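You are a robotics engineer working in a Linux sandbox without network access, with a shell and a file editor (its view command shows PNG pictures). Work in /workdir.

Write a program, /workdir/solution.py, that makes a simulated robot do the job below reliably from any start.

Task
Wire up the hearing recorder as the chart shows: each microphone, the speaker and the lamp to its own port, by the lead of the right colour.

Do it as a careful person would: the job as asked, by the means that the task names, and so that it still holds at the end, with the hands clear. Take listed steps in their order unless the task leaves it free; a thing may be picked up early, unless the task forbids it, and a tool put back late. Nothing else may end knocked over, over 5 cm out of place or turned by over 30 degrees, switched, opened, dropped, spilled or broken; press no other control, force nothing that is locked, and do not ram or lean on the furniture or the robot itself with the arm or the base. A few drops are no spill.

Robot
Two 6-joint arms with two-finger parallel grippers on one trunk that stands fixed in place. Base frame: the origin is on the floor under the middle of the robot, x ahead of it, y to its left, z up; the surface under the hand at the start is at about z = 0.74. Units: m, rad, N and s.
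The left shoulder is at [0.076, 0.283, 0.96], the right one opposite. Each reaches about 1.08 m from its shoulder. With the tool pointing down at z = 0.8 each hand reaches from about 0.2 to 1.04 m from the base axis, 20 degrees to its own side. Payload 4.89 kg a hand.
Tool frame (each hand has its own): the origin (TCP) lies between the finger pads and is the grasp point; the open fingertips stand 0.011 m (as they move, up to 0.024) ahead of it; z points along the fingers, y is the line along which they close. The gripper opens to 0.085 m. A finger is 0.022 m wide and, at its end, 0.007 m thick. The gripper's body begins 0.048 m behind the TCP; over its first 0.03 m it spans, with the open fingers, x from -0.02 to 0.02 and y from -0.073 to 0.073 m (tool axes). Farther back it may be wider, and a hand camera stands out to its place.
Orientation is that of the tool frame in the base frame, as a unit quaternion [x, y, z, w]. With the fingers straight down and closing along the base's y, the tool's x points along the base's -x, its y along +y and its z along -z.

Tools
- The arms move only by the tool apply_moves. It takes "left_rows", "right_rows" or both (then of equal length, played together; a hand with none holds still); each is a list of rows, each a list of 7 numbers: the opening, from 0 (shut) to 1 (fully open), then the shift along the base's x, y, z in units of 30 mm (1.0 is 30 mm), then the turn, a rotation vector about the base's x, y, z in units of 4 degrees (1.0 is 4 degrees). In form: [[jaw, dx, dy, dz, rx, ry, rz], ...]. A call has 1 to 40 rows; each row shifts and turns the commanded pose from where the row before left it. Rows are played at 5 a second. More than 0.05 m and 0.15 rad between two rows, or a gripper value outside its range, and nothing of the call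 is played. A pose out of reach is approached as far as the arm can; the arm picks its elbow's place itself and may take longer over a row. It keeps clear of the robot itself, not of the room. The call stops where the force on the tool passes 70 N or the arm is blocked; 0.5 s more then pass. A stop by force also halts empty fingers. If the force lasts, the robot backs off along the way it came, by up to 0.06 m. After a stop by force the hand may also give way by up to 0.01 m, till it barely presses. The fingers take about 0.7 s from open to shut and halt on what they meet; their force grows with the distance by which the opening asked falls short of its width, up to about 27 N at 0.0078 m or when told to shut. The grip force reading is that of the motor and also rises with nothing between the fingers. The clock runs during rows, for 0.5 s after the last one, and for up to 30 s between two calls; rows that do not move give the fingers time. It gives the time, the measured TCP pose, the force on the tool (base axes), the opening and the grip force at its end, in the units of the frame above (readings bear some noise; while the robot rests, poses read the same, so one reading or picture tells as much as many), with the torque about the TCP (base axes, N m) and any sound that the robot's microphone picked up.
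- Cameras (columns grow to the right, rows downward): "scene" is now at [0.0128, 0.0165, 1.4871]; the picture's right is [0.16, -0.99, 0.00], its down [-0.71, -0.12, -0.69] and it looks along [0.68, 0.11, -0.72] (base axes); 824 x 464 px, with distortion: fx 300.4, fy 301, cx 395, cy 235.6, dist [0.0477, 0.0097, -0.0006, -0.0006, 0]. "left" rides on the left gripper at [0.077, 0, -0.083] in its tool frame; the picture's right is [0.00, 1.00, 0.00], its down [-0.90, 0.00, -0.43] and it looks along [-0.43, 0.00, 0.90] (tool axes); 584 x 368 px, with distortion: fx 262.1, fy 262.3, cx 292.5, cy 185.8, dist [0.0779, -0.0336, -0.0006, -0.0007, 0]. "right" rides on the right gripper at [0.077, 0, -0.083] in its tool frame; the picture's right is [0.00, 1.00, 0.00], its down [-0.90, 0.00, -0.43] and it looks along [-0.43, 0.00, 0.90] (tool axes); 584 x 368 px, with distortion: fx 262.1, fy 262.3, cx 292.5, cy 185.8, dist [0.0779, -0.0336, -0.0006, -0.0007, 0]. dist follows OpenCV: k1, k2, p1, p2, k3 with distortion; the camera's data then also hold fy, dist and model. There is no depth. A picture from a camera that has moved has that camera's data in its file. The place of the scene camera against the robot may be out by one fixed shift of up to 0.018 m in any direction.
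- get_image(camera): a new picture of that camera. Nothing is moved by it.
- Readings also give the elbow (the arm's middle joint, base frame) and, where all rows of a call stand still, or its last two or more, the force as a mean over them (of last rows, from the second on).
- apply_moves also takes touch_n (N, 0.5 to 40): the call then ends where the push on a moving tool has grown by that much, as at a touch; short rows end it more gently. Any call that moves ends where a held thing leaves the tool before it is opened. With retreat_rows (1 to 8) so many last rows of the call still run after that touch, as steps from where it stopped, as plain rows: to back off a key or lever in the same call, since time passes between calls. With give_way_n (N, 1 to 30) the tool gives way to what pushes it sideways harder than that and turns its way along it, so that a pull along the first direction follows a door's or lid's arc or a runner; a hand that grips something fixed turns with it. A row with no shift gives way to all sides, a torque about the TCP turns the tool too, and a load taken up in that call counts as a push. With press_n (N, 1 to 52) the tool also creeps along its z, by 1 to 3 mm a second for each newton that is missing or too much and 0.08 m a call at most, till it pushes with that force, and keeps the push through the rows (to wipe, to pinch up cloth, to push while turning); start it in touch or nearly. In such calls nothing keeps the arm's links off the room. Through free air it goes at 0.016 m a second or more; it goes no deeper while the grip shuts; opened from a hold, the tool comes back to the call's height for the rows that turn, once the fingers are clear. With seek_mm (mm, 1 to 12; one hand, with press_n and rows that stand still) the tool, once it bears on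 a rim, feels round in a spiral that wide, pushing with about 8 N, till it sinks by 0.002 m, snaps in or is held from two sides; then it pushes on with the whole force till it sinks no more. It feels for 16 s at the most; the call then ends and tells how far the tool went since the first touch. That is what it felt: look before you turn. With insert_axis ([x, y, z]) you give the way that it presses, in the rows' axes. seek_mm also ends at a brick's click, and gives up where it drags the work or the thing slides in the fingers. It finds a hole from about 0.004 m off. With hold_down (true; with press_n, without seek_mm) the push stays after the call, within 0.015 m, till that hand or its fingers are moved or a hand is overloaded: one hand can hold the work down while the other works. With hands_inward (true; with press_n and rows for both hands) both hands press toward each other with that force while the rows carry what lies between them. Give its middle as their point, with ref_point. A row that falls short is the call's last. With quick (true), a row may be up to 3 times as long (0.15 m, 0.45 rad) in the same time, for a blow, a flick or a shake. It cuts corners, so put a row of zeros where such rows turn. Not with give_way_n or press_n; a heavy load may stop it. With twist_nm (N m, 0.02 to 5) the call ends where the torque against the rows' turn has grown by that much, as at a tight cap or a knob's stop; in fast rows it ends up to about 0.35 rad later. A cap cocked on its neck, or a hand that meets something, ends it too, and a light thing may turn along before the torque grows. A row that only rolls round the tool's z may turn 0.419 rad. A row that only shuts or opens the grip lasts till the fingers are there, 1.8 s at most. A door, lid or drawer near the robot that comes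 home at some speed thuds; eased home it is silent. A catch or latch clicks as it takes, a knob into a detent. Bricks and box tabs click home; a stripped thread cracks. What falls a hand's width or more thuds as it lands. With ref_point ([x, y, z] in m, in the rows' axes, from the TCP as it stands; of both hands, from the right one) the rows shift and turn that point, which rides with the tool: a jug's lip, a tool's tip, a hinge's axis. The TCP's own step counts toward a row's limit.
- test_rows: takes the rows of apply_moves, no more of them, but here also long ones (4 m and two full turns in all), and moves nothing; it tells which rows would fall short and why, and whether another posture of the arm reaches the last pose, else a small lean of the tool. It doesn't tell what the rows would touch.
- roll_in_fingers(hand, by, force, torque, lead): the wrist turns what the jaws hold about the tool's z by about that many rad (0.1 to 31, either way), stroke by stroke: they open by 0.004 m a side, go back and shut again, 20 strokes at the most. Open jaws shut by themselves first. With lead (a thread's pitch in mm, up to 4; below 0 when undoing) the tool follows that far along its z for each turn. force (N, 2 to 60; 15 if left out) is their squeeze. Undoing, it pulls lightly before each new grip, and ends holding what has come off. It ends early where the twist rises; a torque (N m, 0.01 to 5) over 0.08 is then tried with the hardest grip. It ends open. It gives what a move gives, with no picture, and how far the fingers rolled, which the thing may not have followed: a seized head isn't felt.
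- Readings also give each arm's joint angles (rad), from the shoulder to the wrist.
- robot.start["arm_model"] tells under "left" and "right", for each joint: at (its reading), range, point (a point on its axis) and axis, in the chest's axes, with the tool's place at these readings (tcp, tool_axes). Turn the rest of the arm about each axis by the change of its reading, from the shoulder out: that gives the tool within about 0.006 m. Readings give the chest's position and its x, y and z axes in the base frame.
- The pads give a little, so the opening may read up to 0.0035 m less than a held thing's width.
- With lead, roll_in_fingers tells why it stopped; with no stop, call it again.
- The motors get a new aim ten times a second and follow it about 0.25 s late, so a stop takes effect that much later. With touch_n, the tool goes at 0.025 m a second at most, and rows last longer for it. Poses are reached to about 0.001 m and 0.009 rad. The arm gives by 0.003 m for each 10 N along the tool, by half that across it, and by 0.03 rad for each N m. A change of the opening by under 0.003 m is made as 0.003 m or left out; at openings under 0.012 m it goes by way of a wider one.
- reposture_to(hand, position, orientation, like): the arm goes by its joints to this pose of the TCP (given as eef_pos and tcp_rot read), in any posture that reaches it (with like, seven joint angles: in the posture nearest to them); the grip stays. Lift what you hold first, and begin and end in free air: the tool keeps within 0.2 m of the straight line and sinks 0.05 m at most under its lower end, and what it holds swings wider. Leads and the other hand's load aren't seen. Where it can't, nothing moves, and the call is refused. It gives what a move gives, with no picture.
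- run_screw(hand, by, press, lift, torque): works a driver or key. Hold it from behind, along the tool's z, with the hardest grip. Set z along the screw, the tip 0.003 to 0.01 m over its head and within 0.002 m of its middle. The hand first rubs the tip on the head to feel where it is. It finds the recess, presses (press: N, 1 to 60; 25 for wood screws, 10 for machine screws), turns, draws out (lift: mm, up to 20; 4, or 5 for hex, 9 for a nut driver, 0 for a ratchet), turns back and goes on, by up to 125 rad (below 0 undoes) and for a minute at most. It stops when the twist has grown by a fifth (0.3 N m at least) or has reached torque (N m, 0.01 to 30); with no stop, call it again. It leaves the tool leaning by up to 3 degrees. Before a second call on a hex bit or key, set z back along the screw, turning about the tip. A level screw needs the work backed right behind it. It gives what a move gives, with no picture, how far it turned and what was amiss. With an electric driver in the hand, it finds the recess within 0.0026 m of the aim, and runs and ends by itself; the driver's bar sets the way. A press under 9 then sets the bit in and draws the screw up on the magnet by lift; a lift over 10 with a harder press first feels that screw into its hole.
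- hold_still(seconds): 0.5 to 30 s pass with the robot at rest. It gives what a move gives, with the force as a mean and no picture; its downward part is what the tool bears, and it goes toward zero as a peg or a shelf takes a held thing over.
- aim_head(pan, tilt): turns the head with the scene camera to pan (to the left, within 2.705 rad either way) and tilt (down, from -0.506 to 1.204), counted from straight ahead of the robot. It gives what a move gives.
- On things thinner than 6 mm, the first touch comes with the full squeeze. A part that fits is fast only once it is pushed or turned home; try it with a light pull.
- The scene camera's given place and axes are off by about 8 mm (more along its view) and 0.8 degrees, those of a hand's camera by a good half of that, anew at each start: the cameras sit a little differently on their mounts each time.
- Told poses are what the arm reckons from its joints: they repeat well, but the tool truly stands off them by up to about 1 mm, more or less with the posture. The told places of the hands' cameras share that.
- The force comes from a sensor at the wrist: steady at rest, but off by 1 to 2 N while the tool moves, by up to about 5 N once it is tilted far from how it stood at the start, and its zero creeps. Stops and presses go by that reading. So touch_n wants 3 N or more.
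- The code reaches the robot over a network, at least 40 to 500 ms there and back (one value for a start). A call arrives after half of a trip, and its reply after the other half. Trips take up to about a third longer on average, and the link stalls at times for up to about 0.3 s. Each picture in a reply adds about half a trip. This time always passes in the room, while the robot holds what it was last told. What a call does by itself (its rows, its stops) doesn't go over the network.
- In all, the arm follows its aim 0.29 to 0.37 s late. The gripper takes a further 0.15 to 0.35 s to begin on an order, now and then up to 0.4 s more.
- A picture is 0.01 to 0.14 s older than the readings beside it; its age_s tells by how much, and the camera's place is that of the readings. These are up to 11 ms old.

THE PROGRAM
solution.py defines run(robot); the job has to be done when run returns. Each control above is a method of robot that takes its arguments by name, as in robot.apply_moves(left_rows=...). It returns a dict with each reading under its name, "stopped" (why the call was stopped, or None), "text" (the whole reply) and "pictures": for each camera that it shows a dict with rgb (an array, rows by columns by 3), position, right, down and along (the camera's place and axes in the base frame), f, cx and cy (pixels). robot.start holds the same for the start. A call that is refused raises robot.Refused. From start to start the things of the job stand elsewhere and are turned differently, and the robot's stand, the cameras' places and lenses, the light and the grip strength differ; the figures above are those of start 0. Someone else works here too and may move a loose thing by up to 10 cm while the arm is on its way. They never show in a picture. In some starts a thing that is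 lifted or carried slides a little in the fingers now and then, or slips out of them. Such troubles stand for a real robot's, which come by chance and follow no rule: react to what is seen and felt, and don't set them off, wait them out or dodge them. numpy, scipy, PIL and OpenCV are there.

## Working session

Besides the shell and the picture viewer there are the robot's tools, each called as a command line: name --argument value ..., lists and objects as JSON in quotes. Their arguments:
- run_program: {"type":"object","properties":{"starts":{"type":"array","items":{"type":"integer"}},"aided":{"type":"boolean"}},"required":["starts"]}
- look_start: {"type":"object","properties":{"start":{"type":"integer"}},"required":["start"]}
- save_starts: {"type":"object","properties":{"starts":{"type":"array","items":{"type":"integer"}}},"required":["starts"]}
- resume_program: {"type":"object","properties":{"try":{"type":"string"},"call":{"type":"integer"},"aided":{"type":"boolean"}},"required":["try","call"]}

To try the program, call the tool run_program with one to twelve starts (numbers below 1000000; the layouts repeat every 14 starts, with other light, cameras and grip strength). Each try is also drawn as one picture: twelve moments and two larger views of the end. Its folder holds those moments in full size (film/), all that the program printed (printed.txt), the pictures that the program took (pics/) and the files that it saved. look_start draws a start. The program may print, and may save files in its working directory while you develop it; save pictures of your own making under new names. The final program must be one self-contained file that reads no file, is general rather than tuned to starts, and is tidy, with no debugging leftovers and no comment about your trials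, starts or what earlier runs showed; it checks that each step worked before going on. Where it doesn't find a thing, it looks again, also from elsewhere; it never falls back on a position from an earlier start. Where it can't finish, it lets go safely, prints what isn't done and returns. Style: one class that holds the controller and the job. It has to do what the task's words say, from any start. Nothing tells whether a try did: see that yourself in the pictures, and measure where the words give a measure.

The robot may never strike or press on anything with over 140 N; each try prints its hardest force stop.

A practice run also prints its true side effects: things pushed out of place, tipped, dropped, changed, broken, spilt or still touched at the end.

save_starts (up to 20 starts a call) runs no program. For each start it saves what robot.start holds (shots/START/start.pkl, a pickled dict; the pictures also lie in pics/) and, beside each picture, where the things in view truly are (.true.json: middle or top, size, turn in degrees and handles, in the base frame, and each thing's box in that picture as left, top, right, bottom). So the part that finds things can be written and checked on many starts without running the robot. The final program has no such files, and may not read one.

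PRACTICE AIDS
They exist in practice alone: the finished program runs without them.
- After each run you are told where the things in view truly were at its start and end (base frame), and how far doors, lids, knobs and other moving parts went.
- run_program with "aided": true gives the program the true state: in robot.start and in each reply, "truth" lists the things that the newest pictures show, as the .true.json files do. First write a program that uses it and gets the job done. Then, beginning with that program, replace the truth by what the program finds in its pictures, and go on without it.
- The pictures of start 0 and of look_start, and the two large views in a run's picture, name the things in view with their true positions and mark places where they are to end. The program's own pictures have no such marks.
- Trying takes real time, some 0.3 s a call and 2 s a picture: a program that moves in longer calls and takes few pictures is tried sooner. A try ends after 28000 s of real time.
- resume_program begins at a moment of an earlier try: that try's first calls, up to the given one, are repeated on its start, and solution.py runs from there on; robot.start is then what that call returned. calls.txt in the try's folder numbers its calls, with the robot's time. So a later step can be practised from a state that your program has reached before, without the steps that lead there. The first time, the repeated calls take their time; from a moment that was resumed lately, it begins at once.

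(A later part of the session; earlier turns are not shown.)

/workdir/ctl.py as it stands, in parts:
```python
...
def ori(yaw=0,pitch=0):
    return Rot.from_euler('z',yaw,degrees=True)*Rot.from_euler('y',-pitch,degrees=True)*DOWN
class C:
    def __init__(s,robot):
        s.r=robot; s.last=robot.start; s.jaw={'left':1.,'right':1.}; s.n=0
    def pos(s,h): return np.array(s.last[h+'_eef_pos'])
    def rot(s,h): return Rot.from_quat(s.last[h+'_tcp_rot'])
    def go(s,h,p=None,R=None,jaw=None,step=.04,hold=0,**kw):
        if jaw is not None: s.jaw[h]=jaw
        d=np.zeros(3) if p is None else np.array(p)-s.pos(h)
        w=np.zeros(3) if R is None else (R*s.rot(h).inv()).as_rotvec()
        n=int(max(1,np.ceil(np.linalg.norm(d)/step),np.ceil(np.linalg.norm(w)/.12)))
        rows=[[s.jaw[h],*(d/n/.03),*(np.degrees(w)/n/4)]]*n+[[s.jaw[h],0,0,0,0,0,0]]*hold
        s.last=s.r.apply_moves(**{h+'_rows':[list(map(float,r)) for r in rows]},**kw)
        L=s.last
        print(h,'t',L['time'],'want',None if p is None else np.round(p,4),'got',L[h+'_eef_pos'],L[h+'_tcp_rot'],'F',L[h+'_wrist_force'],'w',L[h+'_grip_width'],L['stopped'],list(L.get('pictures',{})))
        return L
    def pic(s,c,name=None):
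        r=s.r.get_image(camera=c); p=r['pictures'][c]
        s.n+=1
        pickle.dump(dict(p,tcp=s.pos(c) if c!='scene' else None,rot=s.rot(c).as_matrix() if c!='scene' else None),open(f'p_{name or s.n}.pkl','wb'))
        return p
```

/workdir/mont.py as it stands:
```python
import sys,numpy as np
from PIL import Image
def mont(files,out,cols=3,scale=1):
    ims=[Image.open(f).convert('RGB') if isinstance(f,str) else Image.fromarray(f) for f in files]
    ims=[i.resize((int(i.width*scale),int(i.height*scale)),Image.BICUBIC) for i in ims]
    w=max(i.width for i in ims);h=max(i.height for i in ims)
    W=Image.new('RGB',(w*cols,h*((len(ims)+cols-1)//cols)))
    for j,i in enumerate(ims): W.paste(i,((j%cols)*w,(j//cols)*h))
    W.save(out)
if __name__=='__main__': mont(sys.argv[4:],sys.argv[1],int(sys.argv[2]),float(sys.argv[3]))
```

run_program --starts '[0]' --aided true

```text
start 0: the program ran to its end; ended at 33 s after 29 calls; force stops 0; side effects: hr recorder is still touched; picture: runs/003_start0/film.png
truly, at the start (base frame, m): red lead middle [0.668, 0.27, 0.753]; red plug middle [0.777, 0.234, 0.756], turned -90.0 degrees; red plug middle [0.777, 0.306, 0.756], turned -90.0 degrees; blue lead middle [0.668, 0.4, 0.753]; blue plug middle [0.777, 0.364, 0.756], turned -90.0 degrees; blue plug middle [0.777, 0.436, 0.756], turned -90.0 degrees; green lead middle [0.668, 0.14, 0.753]; green plug middle [0.777, 0.104, 0.756], turned -90.0 degrees; green plug middle [0.777, 0.176, 0.756], turned -90.0 degrees; yellow lead middle [0.668, 0.01, 0.753]; yellow plug middle [0.777, 0.046, 0.756], turned -90.0 degrees; yellow plug middle [0.777, -0.026, 0.756], turned -90.0 degrees; white lead middle [0.668, -0.25, 0.753]; white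 plug middle [0.778, -0.214, 0.756], turned -90.0 degrees; white plug middle [0.778, -0.286, 0.756], turned -90.0 degrees; orange lead middle [0.668, -0.12, 0.753]
truly, at the end (base frame, m): red lead middle [0.668, 0.27, 0.753]; red plug middle [0.777, 0.234, 0.756], turned -90.0 degrees; red plug middle [0.777, 0.306, 0.756], turned -90.0 degrees; blue lead middle [0.668, 0.4, 0.753]; blue plug middle [0.777, 0.364, 0.756], turned -90.0 degrees; blue plug middle [0.777, 0.436, 0.756], turned -90.0 degrees; green lead middle [0.693, 0.122, 0.758]; green plug middle [0.821, 0.094, 0.776], turned -90.0 degrees; green plug middle [0.778, 0.176, 0.756], turned -90.0 degrees; yellow lead middle [0.668, 0.01, 0.753]; yellow plug middle [0.777, 0.046, 0.756], turned -90.0 degrees; yellow plug middle [0.778, -0.026, 0.756], turned -90.0 degrees; white lead middle [0.668, -0.25, 0.753]; white plug middle [0.778, -0.214, 0.756], turned -90.0 degrees; white plug middle [0.778, -0.286, 0.756], turned -90.0 degrees; orange lead middle [0.668, -0.12, 0.753]
name': 'red lead', 'centre': [0.668, 0.27, 0.753], 'corners': [[0.607, 0.291, 0.752], [0.607, 0.243, 0.752], [0.754, 0.234, 0.756], [0.754, 0.306, 0.756]], 'top_z': 0.757}, {'name': 'red plug', 'centre': [0.777, 0.234, 0.756], 'size': [0.013, 0.013, 0.051], 'yaw': -90.0, 'tilt': 90, 'foot_top_z': [0.75, 0.763]}, {'name': 'red plug', 'centre': [0.777, 0.306, 0.756], 'size': [0.013, 0.013, 0.051], 'yaw': -90.0, 'tilt': 90, 'foot_top_z': [0.75, 0.763]}, {'name': 'blue lead', 'centre': [0.668, 0.4, 0.753], 'corners': [[0.609, 0.425, 0.752], [0.61, 0.369, 0.752], [0.754, 0.364, 0.756], [0.754, 0.436, 0.756]], 'top_z': 0.757}, {'name': 'blue plug', 'centre': [0.777, 0.364, 0.756], 'size': [0.013, 0.013, 0.051], 'yaw': -90.0, 'tilt':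 90, 'foot_top_z': [0.75, 0.763]}, {'name': 'blue plug', 'centre': [0.777, 0.436, 0.756], 'size': [0.013, 0.013, 0.051], 'yaw': -90.0, 'tilt': 90, 'foot_top_z': [0.75, 0.763]}, {'name': 'green lead', 'centre': [0.693, 0.122, 0.758], 'corners': [[0.625, 0.136, 0.752], [0.636, 0.092, 0.753], [0.797, 0.094, 0.777], [0.754, 0.177, 0.756]], 'top_z': 0.777}, {'name': 'green plug', 'centre': [0.821, 0.094, 0.776], 'size': [0.013, 0.013, 0.051], 'yaw': -90.0, 'tilt': 90, 'foot_top_z': [0.769, 0.783]}, {'name': 'green plug', 'centre': [0.778, 0.176, 0.756], 'size': [0.013, 0.013, 0.051], 'yaw': -90.0, 'tilt': 90, 'foot_top_z': [0.75, 0.763]}, {'name': 'yellow lead', 'centre': [0.668, 0.01, 0.753], 'corners': [[0.607, 0.031, 0.752], [0.602, -0.014, 0.752], [0.754, -0.026, 0.756], [0.754, 0.046, 0.756]], 'top_z': 0.757}, {'name': 'yellow plug', 'centre': [0.777, 0.046, 0.756], 'size': [0.013, 0.013, 0.051], 'yaw': -90.0, 'tilt': 90, 'foot_top_z': [0.75, 0.763]}, {'name': 'yellow plug', 'centre': [0.778, -0.026, 0.756], 'size': [0.013, 0.013, 0.051], 'yaw': -90.0, 'tilt': 90, 'foot_top_z': [0.75, 0.763]}, {'name': 'white lead', 'centre': [0.668, -0.25, 0.753], 'corners': [[0.607, -0.223, 0.752], [0.613, -0.277, 0.752], [0.754, -0.286, 0.756], [0.754, -0.214, 0.756]], 'top_z': 0.757}, {'name': 'white plug', 'centre': [0.778, -0.214, 0.756], 'size': [0.013, 0.013, 0.051], 'yaw': -90.0, 'tilt': 90, 'foot_top_z': [0.75, 0.763]}, {'name': 'white plug', 'centre': [0.778, -0.286, 0.756], 'size': [0.013, 0.013, 0.051], 'yaw': -90.0, 'tilt': 90, 'foot_top_z': [0.75, 0.763]}, {'name': 'orange lead', 'centre': [0.668, -0.12, 0.753], 'corners': [[0.607, -0.099, 0.752], [0.602, -0.144, 0.752], [0.754, -0.156, 0.756], [0.754, -0.084, 0.756]], 'top_z': 0.757}]
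```

```bash
cd /workdir; cut -c1-420 runs/003_start0/printed.txt | grep -v '^right_\|elbow\|angles' | head -70; python3 -c "
from mont import *
import pickle
L=lambda i:(255*(pickle.load(open(f'runs/003_start0/p_{i}.pkl','rb'))['rgb'][::-1,::-1]/255.)**.7).astype(np.uint8)
mont([L(i)[20:260,130:450] for i in [2,3,4,5,6,7,8,9,10,11,12,13,14,15,16]],'v/a.png',5,1.1)"
```

```text
right t 3.2 want [ 0.79 -0.02  0.88] got [0.7891, -0.0204, 0.8792] [-0.64, 0.764, 0.055, 0.065] F [0.3, 0.7, 0.2] w 0.0851 None []
right t 5.0 want [0.79 0.   0.8 ] got [0.7948, -0.0042, 0.8145] [-0.631, 0.756, 0.095, 0.147] F [2.6, -8.1, 24.1] w 0.0864 None []
left t 8.0 want [0.76  0.104 0.85 ] got [0.7602, 0.1038, 0.8497] [0.002, 0.992, 0.0, 0.13] F [-0.7, 0.3, -0.3] w 0.03 None []
left t 9.8 want [0.77  0.104 0.785] got [0.7701, 0.1042, 0.7857] [-0.003, 0.991, 0.0, 0.131] F [-0.9, 0.3, 0.3] w 0.03 None []
left t 12.4 want [0.77  0.104 0.765] got [0.7701, 0.104, 0.7758] [-0.003, 0.992, 0.0, 0.13] F [-2.3, -0.3, 2.6] w 0.03 stopped in row 8 (left hand): the force on the tool changed by as much as was asked; the commanded pose now lies on the row's line, as far along as the tool got []
time: 12.4
left_eef_pos: [0.7701, 0.104, 0.7758]
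left_tcp_rot: [-0.003, 0.992, 0.0, 0.13]
left_wrist_force: [-2.3, -0.3, 2.6]
left_torque: [0.13, -0.01, 0.07]
left_grip_width: 0.03
left_gripper_force: 0.8
left t 13.8 want [0.7701 0.104  0.7778] got [0.7702, 0.104, 0.7768] [-0.003, 0.991, 0.0, 0.131] F [-0.5, 0.0, -0.1] w 0.03 None []
left t 16.2 want None got [0.7701, 0.1039, 0.7769] [0.0, 0.991, 0.0, 0.131] F [-0.4, 0.1, 0.1] w 0.0127 None []
26.7
left t 18.5 want [0.7701 0.1039 0.8069] got [0.77, 0.104, 0.8069] [0.0, 0.992, 0.0, 0.13] F [-0.7, 0.1, -0.3] w 0.0127 None []
left t 20.6 want [0.7901 0.0939 0.7956] got [0.7904, 0.0938, 0.796] [0.0, 0.991, 0.0, 0.131] F [-1.1, 0.2, 0.1] w 0.0127 None []
left t 23.2 want [0.8151 0.0939 0.7956] got [0.8004, 0.0939, 0.7957] [0.0, 0.991, 0.0, 0.131] F [-0.8, 0.2, -0.1] w 0.0127 stopped in row 8 (left hand): the force on the tool changed by as much as was asked; the commanded pose now lies on the row's line, as far along as the tool got []
time: 23.2
left_eef_pos: [0.8004, 0.0939, 0.7957]
left_tcp_rot: [0.0, 0.991, 0.0, 0.131]
left_wrist_force: [-0.8, 0.2, -0.1]
left_torque: [0.03, -0.09, 0.0]
left_grip_width: 0.0127
left_gripper_force: 26.9
left t 28.6 want None got [0.8146, 0.0942, 0.7974] [0.001, 0.994, 0.006, 0.105] F [-4.4, 0.6, 2.8] w 0.0127 stopped in row 4 (left hand): it sank and bears again, or is held from two sides; the commanded pose is now the measured one []
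time: 28.6
left_eef_pos: [0.8146, 0.0942, 0.7974]
left_tcp_rot: [0.001, 0.994, 0.006, 0.105]
left_wrist_force: [-4.4, 0.6, 2.8]
left_mean force: [-8.24, 0.86, 1.54]
left_torque: [0.07, -0.16, 0.04]
left_grip_width: 0.0127
left_gripper_force: 26.5
righ
left t 31.4 want None got [0.8145, 0.0942, 0.7974] [0.001, 0.994, 0.006, 0.106] F [-0.9, 0.2, -0.2] w 0.026 None []
left t 32.9 want [0.8045 0.0942 0.8474] got [0.8051, 0.0938, 0.8465] [0.001, 0.994, 0.006, 0.106] F [-0.6, 0.0, -0.1] w 0.026 None []
[{'name': 'red lead', 'centre': [0.668, 0.27, 0.753], 'corners': [[0.607, 0.291, 0.752], [0.607, 0.243, 0.752], [0.754, 0.234, 0.756], [0.754, 0.306, 0.756]], 'top_z': 0.757}, {'name': 'red plug', 'centre': [0.777, 0.234, 0.756], 'size': [0.013, 0.013, 0.051], 'yaw': -90.0, 'tilt': 90, 'foot_top_z': [0.75, 0.763]}, {'name': 'red plug', 'centre': [0.777, 0.306, 0.756], 'size': [0.013, 0.013, 0.051], 'yaw': -90.0, 'til
```

View /workdir/v/a.png

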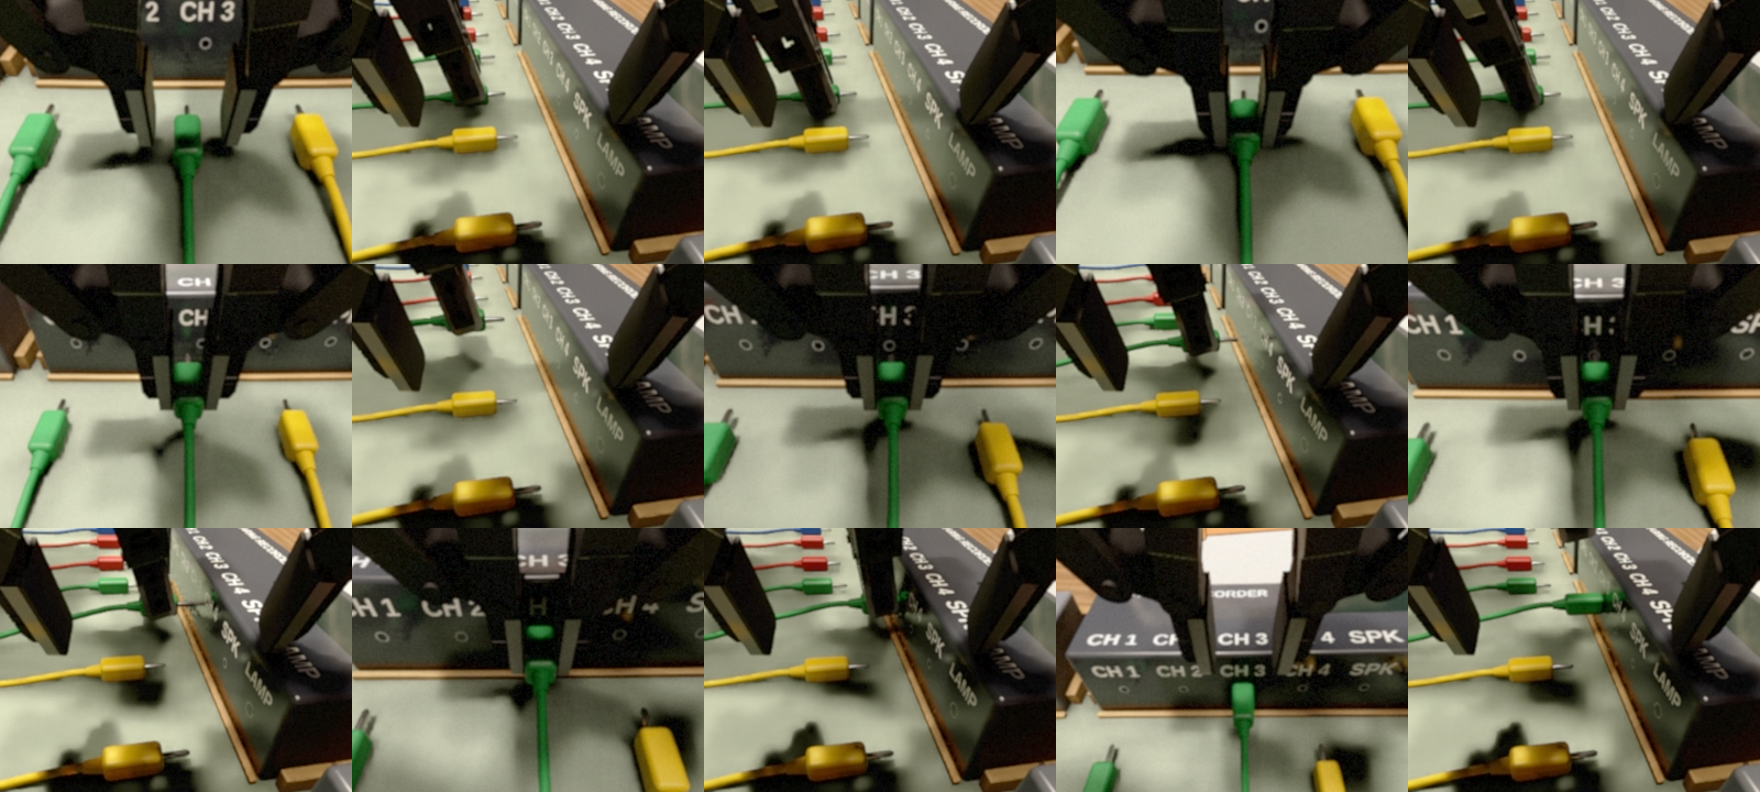

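```bash
cd /workdir; python3 - <<'E'
s=open('ctl.py').read()
s=s.replace("print(h,'t',L['time']","log(h,'t',L['time']").replace("L['stopped'],list(L.get('pictures',{})))","(L['stopped'] or '')[:90],'mean',L.get(h+'_mean force'),[l for l in L['text'].split('\\n') if not l.startswith(('left','right','chest','head','time','stopped'))])")
s=s.replace("class C:","def log(*a):\n    with open('log.txt','a') as f: print(*a,file=f)\nclass C:")
s+='''    def rel(s,h,d,n=1,hold=2,jaw=None,**kw):
        if jaw is not None: s.jaw[h]=jaw
        rows=[[s.jaw[h],*(np.array(d)/n/.03),0,0,0]]*n+[[s.jaw[h],0,0,0,0,0,0]]*hold
        L=s.last=s.r.apply_moves(**{h+'_rows':[list(map(float,r)) for r in rows]},**kw)
        log('rel',np.round(np.array(d)*1000,1),L[h+'_eef_pos'],L[h+'_tcp_rot'],'F',L[h+'_wrist_force'],'T',L[h+'_torque'],L[h+'_grip_width'],(L['stopped'] or '')[:90],[l for l in L['text'].split('\\n') if not l.startswith(('left','right','chest','head','time','stopped'))])
        return L
    def tr(s,name):
        log([(t['centre'],t.get('yaw'),t.get('tilt')) for t in s.last['truth'] if t['name']==name])
'''
open('ctl.py','w').write(s)
E
cat ctl.py > solution.py; cat >> solution.py <<'E'
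def run(robot):
    c=C(robot)
    R=ori(0,15)
    c.go('right',[.55,-.3,1.0])
    c.go('left',[.76,.104,.85],R,jaw=.35,hold=2)
    c.go('left',[.77,.104,.7775],R,hold=2,step=.02)
    r=c.go('left',jaw=0,hold=3)
    p0=c.pos('left')
    c.go('left',p0+[0,0,.03],R,step=.01,hold=2)
    c.go('left',p0+[0.02,-.01,.0195],R,step=.01,hold=2)
    c.go('left',p0+[0.028,-.01,.0195],R,step=.01,hold=2);c.pic('left')
    for i in range(22):
        r=c.rel('left',[.001,0,0])
        if r['left_wrist_force'][0]<-35: break
    c.pic('left');c.last=robot.get_image(camera='left')|{k:v for k,v in c.last.items() if k!='truth'}; c.tr('green plug')
    for i in range(26):
        r=c.rel('left',[-.001,0,0])
E
```

```text
(no output)
```

run_program --starts '[0]' --aided true

```text
start 0: the program ran to its end; ended at 83 s after 58 calls; force stops 0; side effects: hr green lead a is still touched; picture: runs/004_start0/film.png
truly, at the start (base frame, m): red lead middle [0.668, 0.27, 0.753]; red plug middle [0.777, 0.234, 0.756], turned -90.0 degrees; red plug middle [0.777, 0.306, 0.756], turned -90.0 degrees; blue lead middle [0.668, 0.4, 0.753]; blue plug middle [0.777, 0.364, 0.756], turned -90.0 degrees; blue plug middle [0.777, 0.436, 0.756], turned -90.0 degrees; green lead middle [0.668, 0.14, 0.753]; green plug middle [0.777, 0.104, 0.756], turned -90.0 degrees; green plug middle [0.777, 0.176, 0.756], turned -90.0 degrees; yellow lead middle [0.668, 0.01, 0.753]; yellow plug middle [0.777, 0.046, 0.756], turned -90.0 degrees; yellow plug middle [0.777, -0.026, 0.756], turned -90.0 degrees; white lead middle [0.668, -0.25, 0.753]; white plug middle [0.778, -0.214, 0.756], turned -90.0 degrees; white plug middle [0.778, -0.286, 0.756], turned -90.0 degrees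; orange lead middle [0.668, -0.12, 0.753]
truly, at the end (base frame, m): red lead middle [0.668, 0.27, 0.753]; red plug middle [0.778, 0.234, 0.756], turned -90.0 degrees; red plug middle [0.778, 0.306, 0.756], turned -90.0 degrees; blue lead middle [0.668, 0.4, 0.753]; green lead middle [0.683, 0.121, 0.758]; green plug middle [0.802, 0.094, 0.776], turned -90.0 degrees; green plug middle [0.778, 0.176, 0.756], turned -88.0 degrees; yellow lead middle [0.668, 0.01, 0.753]; yellow plug middle [0.778, 0.046, 0.756], turned -90.0 degrees; yellow plug middle [0.778, -0.026, 0.756], turned -90.0 degrees; white lead middle [0.668, -0.25, 0.753]; white plug middle [0.778, -0.214, 0.756], turned -90.0 degrees; white plug middle [0.778, -0.286, 0.756], turned -90.0 degrees; orange lead middle [0.668, -0.12, 0.753]; orange plug middle [0.775, -0.084, 0.756], turned -90.0 degrees; orange plug middle [0.776, -0.156, 0.756], turned -90.0 degrees
```

```bash
cd /workdir; cut -c1-200 runs/004_start0/log.txt
```

```text
right t 2.0 want [ 0.55 -0.3   1.  ] got [0.5495, -0.3005, 1.0002] [-0.001, 1.0, 0.002, 0.0] F [0.4, 0.6, 0.3] w 0.0851  mean None []
left t 5.0 want [0.76  0.104 0.85 ] got [0.7602, 0.1037, 0.8496] [-0.002, 0.992, 0.001, 0.13] F [-0.7, 0.5, 0.2] w 0.03  mean [0.08, -0.05, -0.04] []
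left t 7.0 want [0.77   0.104  0.7775] got [0.7707, 0.1042, 0.7779] [0.002, 0.992, 0.001, 0.13] F [-0.4, 0.1, 0.1] w 0.03  mean [-0.25, 0.0, 0.06] []
left t 9.2 want None got [0.7707, 0.1042, 0.778] [0.002, 0.992, 0.001, 0.13] F [-0.4, -0.1, 0.2] w 0.0127  mean [-0.35, 0.03, 0.14] []
left t 11.3 want [0.7707 0.1042 0.808 ] got [0.7708, 0.104, 0.8074] [0.001, 0.991, -0.004, 0.131] F [-0.6, -0.2, -0.1] w 0.0127  mean [-0.69, -0.09, -0.27] []
left t 13.1 want [0.7907 0.0942 0.7975] got [0.7901, 0.0947, 0.7977] [-0.002, 0.991, 0.002, 0.134] F [-0.8, 0.4, -0.1] w 0.0127  mean [-0.71, 0.3, 0.1] []
left t 14.5 want [0.7987 0.0942 0.7975] got [0.7987, 0.0939, 0.7979] [0.003, 0.992, 0.0, 0.13] F [-1.0, 0.0, -0.3] w 0.0127  mean [-0.74, 0.05, -0.23] []
rel [1. 0. 0.] [0.7996, 0.0942, 0.7981] [0.003, 0.992, 0.0, 0.13] F [-1.0, 0.1, -0.3] T [0.02, -0.11, 0.01] 0.0127  []
rel [1. 0. 0.] [0.8006, 0.0942, 0.7978] [0.003, 0.992, 0.0, 0.13] F [-1.1, -0.1, -0.2] T [0.04, -0.12, 0.01] 0.0127  []
rel [1. 0. 0.] [0.8013, 0.0939, 0.7976] [0.002, 0.992, 0.001, 0.129] F [-2.2, 1.8, -0.9] T [0.05, -0.06, 0.06] 0.0127  []
rel [1. 0. 0.] [0.8024, 0.0945, 0.7974] [0.002, 0.992, 0.001, 0.13] F [-1.6, 1.4, -0.3] T [0.08, -0.1, 0.07] 0.0127  []
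rel [1. 0. 0.] [0.8033, 0.0943, 0.7976] [0.001, 0.992, 0.002, 0.129] F [-2.6, 2.6, 0.3] T [0.09, -0.07, 0.1] 0.0127  []
rel [1. 0. 0.] [0.8046, 0.0943, 0.7975] [0.001, 0.992, 0.002, 0.129] F [-4.2, 2.7, 0.7] T [0.1, -0.09, 0.09] 0.0127  []
rel [1. 0. 0.] [0.8052, 0.0944, 0.7974] [0.001, 0.992, 0.002, 0.129] F [-3.8, 3.1, 0.5] T [0.08, -0.09, 0.1] 0.0127  []
rel [1. 0. 0.] [0.8069, 0.0942, 0.7973] [0.001, 0.992, 0.002, 0.129] F [-3.6, 2.9, 0.3] T [0.08, -0.07, 0.1] 0.0127  []
rel [1. 0. 0.] [0.8069, 0.0942, 0.7973] [0.001, 0.992, 0.002, 0.129] F [-3.6, 2.9, 0.1] T [0.07, -0.08, 0.09] 0.0127  []
rel [1. 0. 0.] [0.8079, 0.0941, 0.7976] [0.001, 0.992, 0.003, 0.128] F [-5.4, 3.0, 0.9] T [0.09, -0.08, 0.1] 0.0127  []
rel [1. 0. 0.] [0.8084, 0.0946, 0.7974] [0.001, 0.992, 0.003, 0.127] F [-6.5, 3.3, 1.1] T [0.07, -0.04, 0.08] 0.0127  []
rel [1. 0. 0.] [0.8087, 0.0946, 0.7974] [0.001, 0.992, 0.003, 0.127] F [-7.1, 3.1, 1.2] T [0.11, 0.0, 0.09] 0.0127  []
rel [1. 0. 0.] [0.8097, 0.0943, 0.7976] [0.001, 0.992, 0.003, 0.126] F [-8.9, 3.3, 1.6] T [0.09, 0.01, 0.1] 0.0127  []
rel [1. 0. 0.] [0.8102, 0.0943, 0.7976] [0.001, 0.992, 0.003, 0.126] F [-9.8, 3.6, 1.5] T [0.08, 0.05, 0.1] 0.0127  []
rel [1. 0. 0.] [0.812, 0.0943, 0.7976] [0.001, 0.992, 0.003, 0.126] F [-8.8, 3.5, 0.7] T [0.03, 0.05, 0.1] 0.0127  []
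rel [1. 0. 0.] [0.813, 0.0942, 0.7978] [0.001, 0.992, 0.003, 0.126] F [-9.1, 3.8, 0.5] T [0.06, 0.02, 0.1] 0.0127  ['heard: snap']
rel [1. 0. 0.] [0.8138, 0.0941, 0.7974] [0.001, 0.992, 0.003, 0.126] F [-9.1, 3.5, 0.4] T [0.1, 0.03, 0.12] 0.0127  []
rel [1. 0. 0.] [0.8146, 0.0939, 0.7976] [0.001, 0.992, 0.003, 0.126] F [-9.6, 3.6, 0.3] T [0.07, 0.0, 0.11] 0.0127  []
rel [1. 0. 0.] [0.8147, 0.0938, 0.7977] [0.001, 0.992, 0.003, 0.126] F [-11.7, 3.8, 0.7] T [0.09, -0.02, 0.12] 0.0127  []
rel [1. 0. 0.] [0.8147, 0.0938, 0.7977] [0.001, 0.992, 0.003, 0.125] F [-14.7, 3.9, 1.5] T [0.1, 0.01, 0.14] 0.0127  []
rel [1. 0. 0.] [0.8148, 0.0938, 0.7977] [0.001, 0.992, 0.002, 0.125] F [-17.6, 4.1, 2.0] T [0.08, 0.0, 0.14] 0.0127  []
rel [1. 0. 0.] [0.8149, 0.0938, 0.7978] [0.001, 0.992, 0.002, 0.124] F [-20.5, 3.9, 2.4] T [0.1, 0.01, 0.14] 0.0127  []
[([0.821, 0.094, 0.776], -90.0, 89), ([0.778, 0.176, 0.756], -90.0, 90)]
rel [-1.  0.  0.] [0.8149, 0.0938, 0.7978] [0.001, 0.992, 0.002, 0.124] F [-17.0, 4.0, 2.2] T [0.09, 0.1, 0.13] 0.0131  []
rel [-1.  0.  0.] [0.8149, 0.0938, 0.7977] [0.001, 0.992, 0.002, 0.124] F [-14.4, 3.9, 1.6] T [0.09, 0.04, 0.11] 0.0131  []
rel [-1.  0.  0.] [0.8149, 0.0938, 0.7977] [0.001, 0.992, 0.002, 0.125] F [-11.3, 4.1, 0.8] T [0.07, 0.04, 0.11] 0.0131  []
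rel [-1.  0.  0.] [0.8149, 0.0939, 0.7976] [0.002, 0.992, 0.002, 0.127] F [-8.0, 2.0, -0.4] T [0.02, -0.02, 0.08] 0.0127  []
rel [-1.  0.  0.] [0.8149, 0.0939, 0.7975] [0.002, 0.992, 0.001, 0.128] F [-5.0, 1.6, -0.7] T [0.06, -0.03, 0.08] 0.0127  []
rel [-1.  0.  0.] [0.8148, 0.0939, 0.7975] [0.002, 0.992, 0.001, 0.13] F [-1.6, 0.9, -0.6] T [0.0, -0.12, 0.04] 0.0127  []
rel [-1.  0.  0.] [0.8147, 0.0939, 0.7974] [0.002, 0.991, 0.001, 0.13] F [2.1, 0.3, -0.8] T [0.0, -0.19, 0.03] 0.0127  []
rel [-1.  0.  0.] [0.8147, 0.0939, 0.7973] [0.001, 0.991, 0.001, 0.132] F [5.4, 0.0, -1.1] T [0.01, -0.23, 0.02] 0.0127  []
rel [-1.  0.  0.] [0.8146, 0.0939, 0.7973] [0.001, 0.991, 0.001, 0.132] F [5.3, 0.0, -0.9] T [0.01, -0.22, 0.03] 0.0127  []
rel [-1.  0.  0.] [0.8136, 0.0939, 0.7973] [0.002, 0.991, 0.001, 0.133] F [7.1, 0.0, -1.0] T [0.01, -0.26, 0.02] 0.0127  []
rel [-1.  0.  0.] [0.8127, 0.0939, 0.7973] [0.003, 0.991, 0.0, 0.133] F [6.9, -1.5, -1.3] T [-0.04, -0.27, -0.04] 0.0127  []
rel [-1.  0.  0.] [0.8117, 0.094, 0.7971] [0.002, 0.991, 0.001, 0.133] F [7.1, 0.2, -1.1] T [0.0, -0.26, 0.0] 0.0127  []
rel [-1.  0.  0.] [0.8103, 0.094, 0.7971] [0.003, 0.991, 0.0, 0.133] F [7.2, -1.4, -1.2] T [0.0, -0.23, -0.04] 0.0127  []
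rel [-1.  0.  0.] [0.8094, 0.094, 0.7972] [0.002, 0.991, 0.001, 0.132] F [4.9, 0.1, -0.5] T [0.04, -0.18, 0.02] 0.0127  []
rel [-1.  0.  0.] [0.8077, 0.0938, 0.7972] [0.002, 0.991, 0.001, 0.131] F [2.8, 0.6, -0.3] T [0.04, -0.14, 0.03] 0.0127  []
rel [-1.  0.  0.] [0.8061, 0.094, 0.7974] [0.002, 0.991, 0.001, 0.131] F [2.1, 0.3, -0.2] T [0.04, -0.15, 0.03] 0.0127  []
rel [-1.  0.  0.] [0.8043, 0.094, 0.7974] [0.002, 0.991, 0.002, 0.131] F [1.1, 1.3, 0.0] T [0.03, -0.13, 0.04] 0.0127  []
rel [-1.  0.  0.] [0.8034, 0.0939, 0.7973] [0.002, 0.992, 0.002, 0.13] F [0.2, 1.3, -0.1] T [0.04, -0.08, 0.03] 0.0127  ['heard: pop']
rel [-1.  0.  0.] [0.8022, 0.0941, 0.7976] [0.002, 0.992, 0.002, 0.13] F [-0.4, 1.1, -0.2] T [0.02, -0.07, 0.02] 0.0127  []
rel [-1.  0.  0.] [0.8015, 0.0938, 0.7974] [0.002, 0.992, 0.001, 0.13] F [-0.7, 0.4, -0.6] T [-0.01, -0.11, 0.0] 0.0127  []
rel [-1.  0.  0.] [0.8005, 0.0935, 0.7974] [0.002, 0.992, 0.001, 0.13] F [-0.4, 0.3, -0.3] T [0.01, -0.06, 0.0] 0.0127  []
rel [-1.  0.  0.] [0.7996, 0.0935, 0.7973] [0.002, 0.992, 0.001, 0.13] F [-0.6, 0.3, -0.3] T [0.02, -0.07, 0.02] 0.0127  []
rel [-1.  0.  0.] [0.7983, 0.0944, 0.7973] [0.002, 0.992, 0.001, 0.13] F [-0.6, 0.4, -0.3] T [-0.01, -0.08, 0.01] 0.0127  []
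rel [-1.  0.  0.] [0.7975, 0.0938, 0.7974] [0.002, 0.992, 0.001, 0.13] F [-0.5, 0.3, -0.2] T [0.0, -0.08, 0.01] 0.0127  []
rel [-1.  0.  0.] [0.7963, 0.0941, 0.7971] [0.002, 0.992, 0.001, 0.13] F [-0.8, 0.5, -0.4] T [-0.03, -0.11, 0.0] 0.0127  []
rel [-1.  0.  0.] [0.7955, 0.0938, 0.7973] [0.002, 0.992, 0.001, 0.13] F [-0.8, 0.2, -0.3] T [0.01, -0.11, 0.02] 0.0127  []
```

```bash
cd /workdir; cat > exp1.py <<'E'
S=dict(JUDGE=.425,TRUSTEE=.339,WITNESS=.253,CH1=.170,CH2=.132,CH3=.094,CH4=.056,SPK=.018,LAMPP=-.020,LAMP=-.103,DEBTOR=-.189,SPEAKER=-.275)
def plugs(c,h,col):
    r=c.r.get_image(camera=h)
    return [t for t in r['truth'] if t['name']==col+' plug' and t['centre'][0]<.812]
def do(c,h,col,y,sock):
    log('=====',col,y,sock)
    P=20
    c.go(h,[.74,y,.88],ori(0,P),jaw=.3,hold=1)
    T=plugs(c,h,col);log(T)
    t=min(T,key=lambda t:abs(t['centre'][1]-y))
    a=t['yaw']+90; u=np.array([np.cos(np.radians(a)),np.sin(np.radians(a)),0])
    off=.0085-(.002 if col=='orange' else 0)
    g=np.array(t['centre'])-off*u; g[2]=.7772
    R=ori(a,P)
    c.go(h,g+[0,0,.04],R,hold=1)
    c.go(h,g,R,step=.005,touch_n=6);c.go(h,g,R,hold=1) if not c.last['stopped'] else None
    c.go(h,jaw=0,hold=3);c.pic(h)
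    c.go(h,g+[-.005,0,.06],R,step=.02)
    R=ori(0,P)
    c.go(h,[.78,S[sock],.835],R,step=.025)
    c.go(h,[.79,S[sock],.7965],R,step=.02,hold=1)
    c.go(h,[.797,S[sock],.7965],R,step=.02,hold=1)
    c.go(h,[.818,S[sock],.7965],R,step=.002,touch_n=4)
    c.go(h,hold=3,press_n=22,seek_mm=4,insert_axis=[1,0,0])
    c.go(h,jaw=.26,hold=3)
    c.go(h,c.pos(h)+[-.015,0,.05],R)
    c.go(h,[.68,.27 if h=='left' else -.11,.96],ori(0,0),jaw=1,hold=1);c.pic(h,f'o{c.k:02d}');c.k+=1
def run(robot):
    c=C(robot);c.k=0
    c.go('right',[.55,-.3,1.0])
    for a in [('green',.104,'CH3'),('green',.176,'TRUSTEE'),('red',.234,'CH1'),('blue',.436,'WITNESS'),('blue',.364,'CH2'),('red',.306,'JUDGE')]: do(c,'left',*a)
    c.go('left',[.55,.4,1.0])
    for a in [('yellow',.046,'CH4'),('white',-.286,'SPEAKER'),('orange',-.084,'LAMP'),('white',-.214,'SPK'),('yellow',-.026,'DEBTOR'),('orange',-.156,'LAMPP')]: do(c,'right',*a)
E
cat ctl.py exp1.py > solution.py
```

```text
(no output)
```

run_program --starts '[0]' --aided true

```text
start 0: the program crashed; ended at 243 s after 139 calls; force stops 0; side effects: none; picture: runs/005_start0/film.png
truly, at the start (base frame, m): red lead middle [0.668, 0.27, 0.753]; red plug middle [0.777, 0.234, 0.756], turned -90.0 degrees; red plug middle [0.777, 0.306, 0.756], turned -90.0 degrees; blue lead middle [0.668, 0.4, 0.753]; blue plug middle [0.777, 0.364, 0.756], turned -90.0 degrees; blue plug middle [0.777, 0.436, 0.756], turned -90.0 degrees; green lead middle [0.668, 0.14, 0.753]; green plug middle [0.777, 0.104, 0.756], turned -90.0 degrees; green plug middle [0.777, 0.176, 0.756], turned -90.0 degrees; yellow lead middle [0.668, 0.01, 0.753]; yellow plug middle [0.777, 0.046, 0.756], turned -90.0 degrees; yellow plug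 middle [0.777, -0.026, 0.756], turned -90.0 degrees; white lead middle [0.668, -0.25, 0.753]; white plug middle [0.778, -0.214, 0.756], turned -90.0 degrees; white plug middle [0.778, -0.286, 0.756], turned -90.0 degrees; orange lead middle [0.668, -0.12, 0.753]
truly, at the end (base frame, m): red lead middle [0.733, 0.296, 0.764]; red plug middle [0.822, 0.17, 0.776], turned -91.0 degrees; red plug middle [0.818, 0.425, 0.776], turned -89.0 degrees; blue lead middle [0.71, 0.203, 0.77]; blue plug middle [0.795, 0.151, 0.757], turned 157.0 degrees; blue plug middle [0.819, 0.25, 0.776], turned -90.0 degrees; green lead middle [0.728, 0.213, 0.762]; green plug middle [0.82, 0.094, 0.776], turned -91.0 degrees; green plug middle [0.817, 0.337, 0.776], turned -89.0 degrees; yellow lead middle [0.691, 0.027, 0.758]; yellow plug middle [0.817, 0.056, 0.776], turned -89.0 degrees; yellow plug middle [0.778, -0.026, 0.756], turned -90.0 degrees; white lead middle [0.691, -0.256, 0.758]; white plug middle [0.778, -0.213, 0.756], turned -92.0 degrees; white plug middle [0.818, -0.275, 0.776], turned -90.0 degrees; orange lead middle [0.668, -0.12, 0.753]
Traceback (most recent call last):
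  File "solution.py", line 68, in run
    for a in [('yellow',.046,'CH4'),('white',-.286,'SPEAKER'),('orange',-.084,'LAMP'),('white',-.214,'SPK'),('yellow',-.026,'DEBTOR'),('orange',-.156,'LAMPP')]: do(c,'right',*a)
                                                                                                                                                                 ~~^^^^^^^^^^^^^^
  File "solution.py", line 45, in do
    t=min(T,key=lambda t:abs(t['centre'][1]-y))
ValueError: min() iterable argument is empty
```

```bash
cd /workdir; grep -E '=====|heard|sank|felt|feel|^\[' runs/005_start0/log.txt | cut -c1-330;  python3 -c "
from mont import *
import pickle,glob
L=lambda f:pickle.load(open(f,'rb'))['rgb'][::-1,::-1]
mont([L(f)[40:330] for f in sorted(glob.glob('runs/005_start0/p_o*.pkl'))],'v/a.png',3,1)"
```

```text
===== green 0.104 CH3
[{'name': 'green plug', 'centre': [0.777, 0.104, 0.756], 'size': [0.013, 0.013, 0.051], 'yaw': -90.0, 'tilt': 90, 'foot_top_z': [0.75, 0.763]}, {'name': 'green plug', 'centre': [0.777, 0.176, 0.756], 'size': [0.013, 0.013, 0.051], 'yaw': -90.0, 'tilt': 90, 'foot_top_z': [0.75, 0.763]}]
left t 26.3 want None got [0.8117, 0.0928, 0.7978] [0.001, 0.989, 0.025, 0.144] F [-1.9, 0.5, -0.7] w 0.0127 stopped in row 4 (left hand): it sank and bears again, or is held from two sides; the comm mean [-9.18, 2.34, 0.38] ['the left tool went since the first touch: [0.0047, -0.0015, 0.0008]', 'heard: snap']
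===== green 0.176 TRUSTEE
[{'name': 'green plug', 'centre': [0.778, 0.176, 0.756], 'size': [0.013, 0.013, 0.051], 'yaw': -90.0, 'tilt': 90, 'foot_top_z': [0.75, 0.763]}]
left t 58.2 want None got [0.8104, 0.3376, 0.799] [0.002, 0.993, 0.001, 0.118] F [-1.5, -0.6, 0.2] w 0.0127 stopped in row 4 (left hand): it sank and bears again, or is held from two sides; the comm mean [-10.37, -0.67, -0.55] ['the left tool went since the first touch: [0.0081, -0.0005, 0.0026]']
===== red 0.234 CH1
[{'name': 'red plug', 'centre': [0.777, 0.234, 0.756], 'size': [0.013, 0.013, 0.051], 'yaw': -90.0, 'tilt': 90, 'foot_top_z': [0.75, 0.763]}, {'name': 'red plug', 'centre': [0.777, 0.306, 0.756], 'size': [0.013, 0.013, 0.051], 'yaw': -90.0, 'tilt': 90, 'foot_top_z': [0.75, 0.763]}]
left t 84.2 want None got [0.8135, 0.1699, 0.7979] [0.002, 0.99, 0.0, 0.144] F [-2.5, 0.5, 0.1] w 0.0127 stopped in row 4 (left hand): it sank and bears again, or is held from two sides; the comm mean [-9.21, 0.57, 2.04] ['the left tool went since the first touch: [0.0072, 0.0001, 0.0009]', 'heard: snap']
===== blue 0.436 WITNESS
[{'name': 'blue plug', 'centre': [0.777, 0.364, 0.756], 'size': [0.013, 0.013, 0.051], 'yaw': -90.0, 'tilt': 90, 'foot_top_z': [0.75, 0.763]}, {'name': 'blue plug', 'centre': [0.777, 0.436, 0.756], 'size': [0.013, 0.013, 0.051], 'yaw': -90.0, 'tilt': 90, 'foot_top_z': [0.75, 0.763]}]
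left t 110.8 want None got [0.811, 0.251, 0.7972] [0.0, 0.989, -0.008, 0.15] F [-3.2, 1.3, 0.1] w 0.0127 stopped in row 4 (left hand): it sank and bears again, or is held from two sides; the comm mean [-7.59, -0.99, 0.49] ['the left tool went since the first touch: [0.0109, -0.0008, 0.0012]']
===== blue 0.364 CH2
[{'name': 'blue plug', 'centre': [0.775, 0.356, 0.756], 'size': [0.013, 0.013, 0.051], 'yaw': -42.0, 'tilt': 90, 'foot_top_z': [0.75, 0.763]}]
left t 140.9 want None got [0.8051, 0.1332, 0.7999] [-0.003, 0.986, -0.011, 0.165] F [-1.6, 0.3, 2.7] w 0.0127 stopped in row 4 (left hand): it sank and bears again, or is held from two sides; the comm mean [-8.82, 0.72, 1.58] ['the left tool went since the first touch: [0.006, 0.0009, 0.0026]']
===== red 0.306 JUDGE
[{'name': 'red plug', 'centre': [0.783, 0.308, 0.756], 'size': [0.013, 0.013, 0.051], 'yaw': -66.0, 'tilt': 90, 'foot_top_z': [0.75, 0.763]}]
left t 170.1 want None got [0.8111, 0.4253, 0.7986] [-0.003, 0.993, 0.001, 0.116] F [-1.9, 0.5, -0.4] w 0.0127 stopped in row 4 (left hand): it sank and bears again, or is held from two sides; the comm mean [-12.38, 0.36, 1.14] ['the left tool went since the first touch: [0.006, -0.0001, 0.0019]']
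===== yellow 0.046 CH4
[{'name': 'yellow plug', 'centre': [0.778, 0.046, 0.756], 'size': [0.013, 0.013, 0.051], 'yaw': -90.0, 'tilt': 90, 'foot_top_z': [0.75, 0.763]}, {'name': 'yellow plug', 'centre': [0.778, -0.026, 0.756], 'size': [0.013, 0.013, 0.051], 'yaw': -90.0, 'tilt': 90, 'foot_top_z': [0.75, 0.763]}]
right t 209.9 want None got [0.8119, 0.056, 0.7982] [-0.014, 0.992, -0.021, 0.123] F [-1.3, -0.2, -0.3] w 0.0131 stopped in row 4 (right hand): it sank and bears again, or is held from two sides; the com mean [-8.35, 1.52, 0.8] ['the right tool went since the first touch: [0.0049, 0.0, 0.0017]']
===== white -0.286 SPEAKER
[{'name': 'white plug', 'centre': [0.778, -0.214, 0.756], 'size': [0.013, 0.013, 0.051], 'yaw': -90.0, 'tilt': 90, 'foot_top_z': [0.75, 0.763]}, {'name': 'white plug', 'centre': [0.778, -0.286, 0.756], 'size': [0.013, 0.013, 0.051], 'yaw': -90.0, 'tilt': 90, 'foot_top_z': [0.75, 0.763]}]
right t 235.6 want None got [0.8106, -0.2749, 0.7969] [0.002, 0.988, -0.001, 0.153] F [-2.7, 0.5, -0.3] w 0.0127 stopped in row 4 (right hand): it sank and bears again, or is held from two sides; the com mean [-7.44, 0.17, 0.69] ['the right tool went since the first touch: [0.0061, 0.0001, 0.001]']
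===== orange -0.084 LAMP
[]
```

View /workdir/v/a.png

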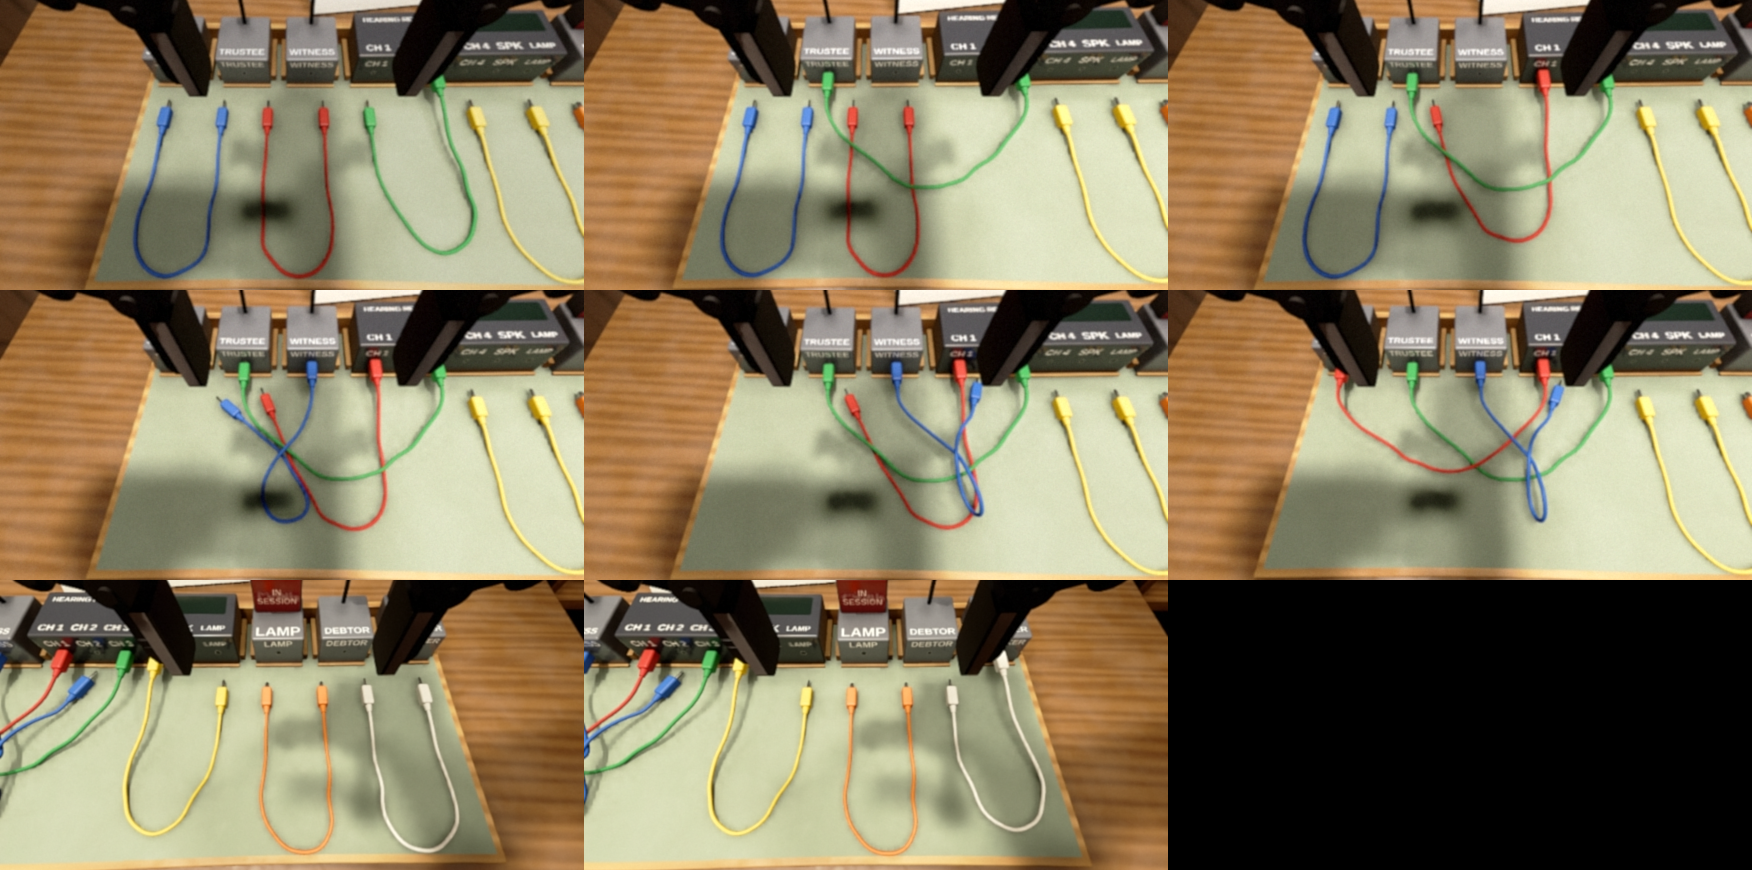

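```bash
cd /workdir; cat > exp2.py <<'E'
def short(L,h,p0):
    return f"{np.round((np.array(L[h+'_eef_pos'])-p0)*1000,1)} F{L[h+'_wrist_force']} {[l for l in L['text'].split(chr(10)) if l.startswith('heard')]}"
def trial(c,h,base,dy,dz,pitch=0,yaw=0,reach=.036):
    R=ori(0,20); tipoff=R.inv().apply([reach,0,-.0207])
    R2=ori(yaw,20+pitch)
    tip=np.array(base)+[0,dy/1000,dz/1000]
    p=tip-R2.apply(tipoff)
    c.go(h,p-[.004,0,0],R2,hold=1,step=.01);c.go(h,p-[.004,0,0],R2,hold=1)
    s=f'T dy {dy} dz {dz} pitch {pitch} yaw {yaw} : '+short(c.last,h,p)
    c.rel(h,[.008,0,0],n=4); s+=' | '+short(c.last,h,p)
    if c.pos(h)[0]-p[0]>.0018:
        c.rel(h,[.014,0,0],n=7); s+=' | '+short(c.last,h,p)
        c.rel(h,[-.024,0,0],n=8)
    else: c.rel(h,[-.01,0,0],n=2)
    log(s)
def run(robot):
    c=C(robot)
    R=ori(0,20)
    c.go('right',[.55,-.3,1.0])
    c.go('left',[.76,.104,.85],R,jaw=.35,hold=2)
    c.go('left',[.7685,.104,.7772],R,hold=2,step=.02);c.go('left',[.7685,.104,.7772],R,hold=2)
    r=c.go('left',jaw=0,hold=3)
    c.go('left',[.775,.104,.81],R,step=.01,hold=2);c.pic('left')
    b=[.8325,.094,.776]
    for a in [(0,0),(1,0),(-1,0),(0,1),(0,-1),(1.6,0),(-1.6,0),(0,1.6),(0,-1.6),(2.3,0),(-2.3,0),(0,2.3),(0,-2.3),(3,0),(0,3),(0,0,4),(0,0,-4),(0,0,0,4),(0,0,8),(0,0,0,8),(0,0)]:
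        trial(c,'left',b,*a,reach=.034)
    c.go('left',[.775,.104,.81],R,step=.01,hold=2);c.pic('left')
E
cat ctl.py exp2.py > solution.py
```

```text
(no output)
```

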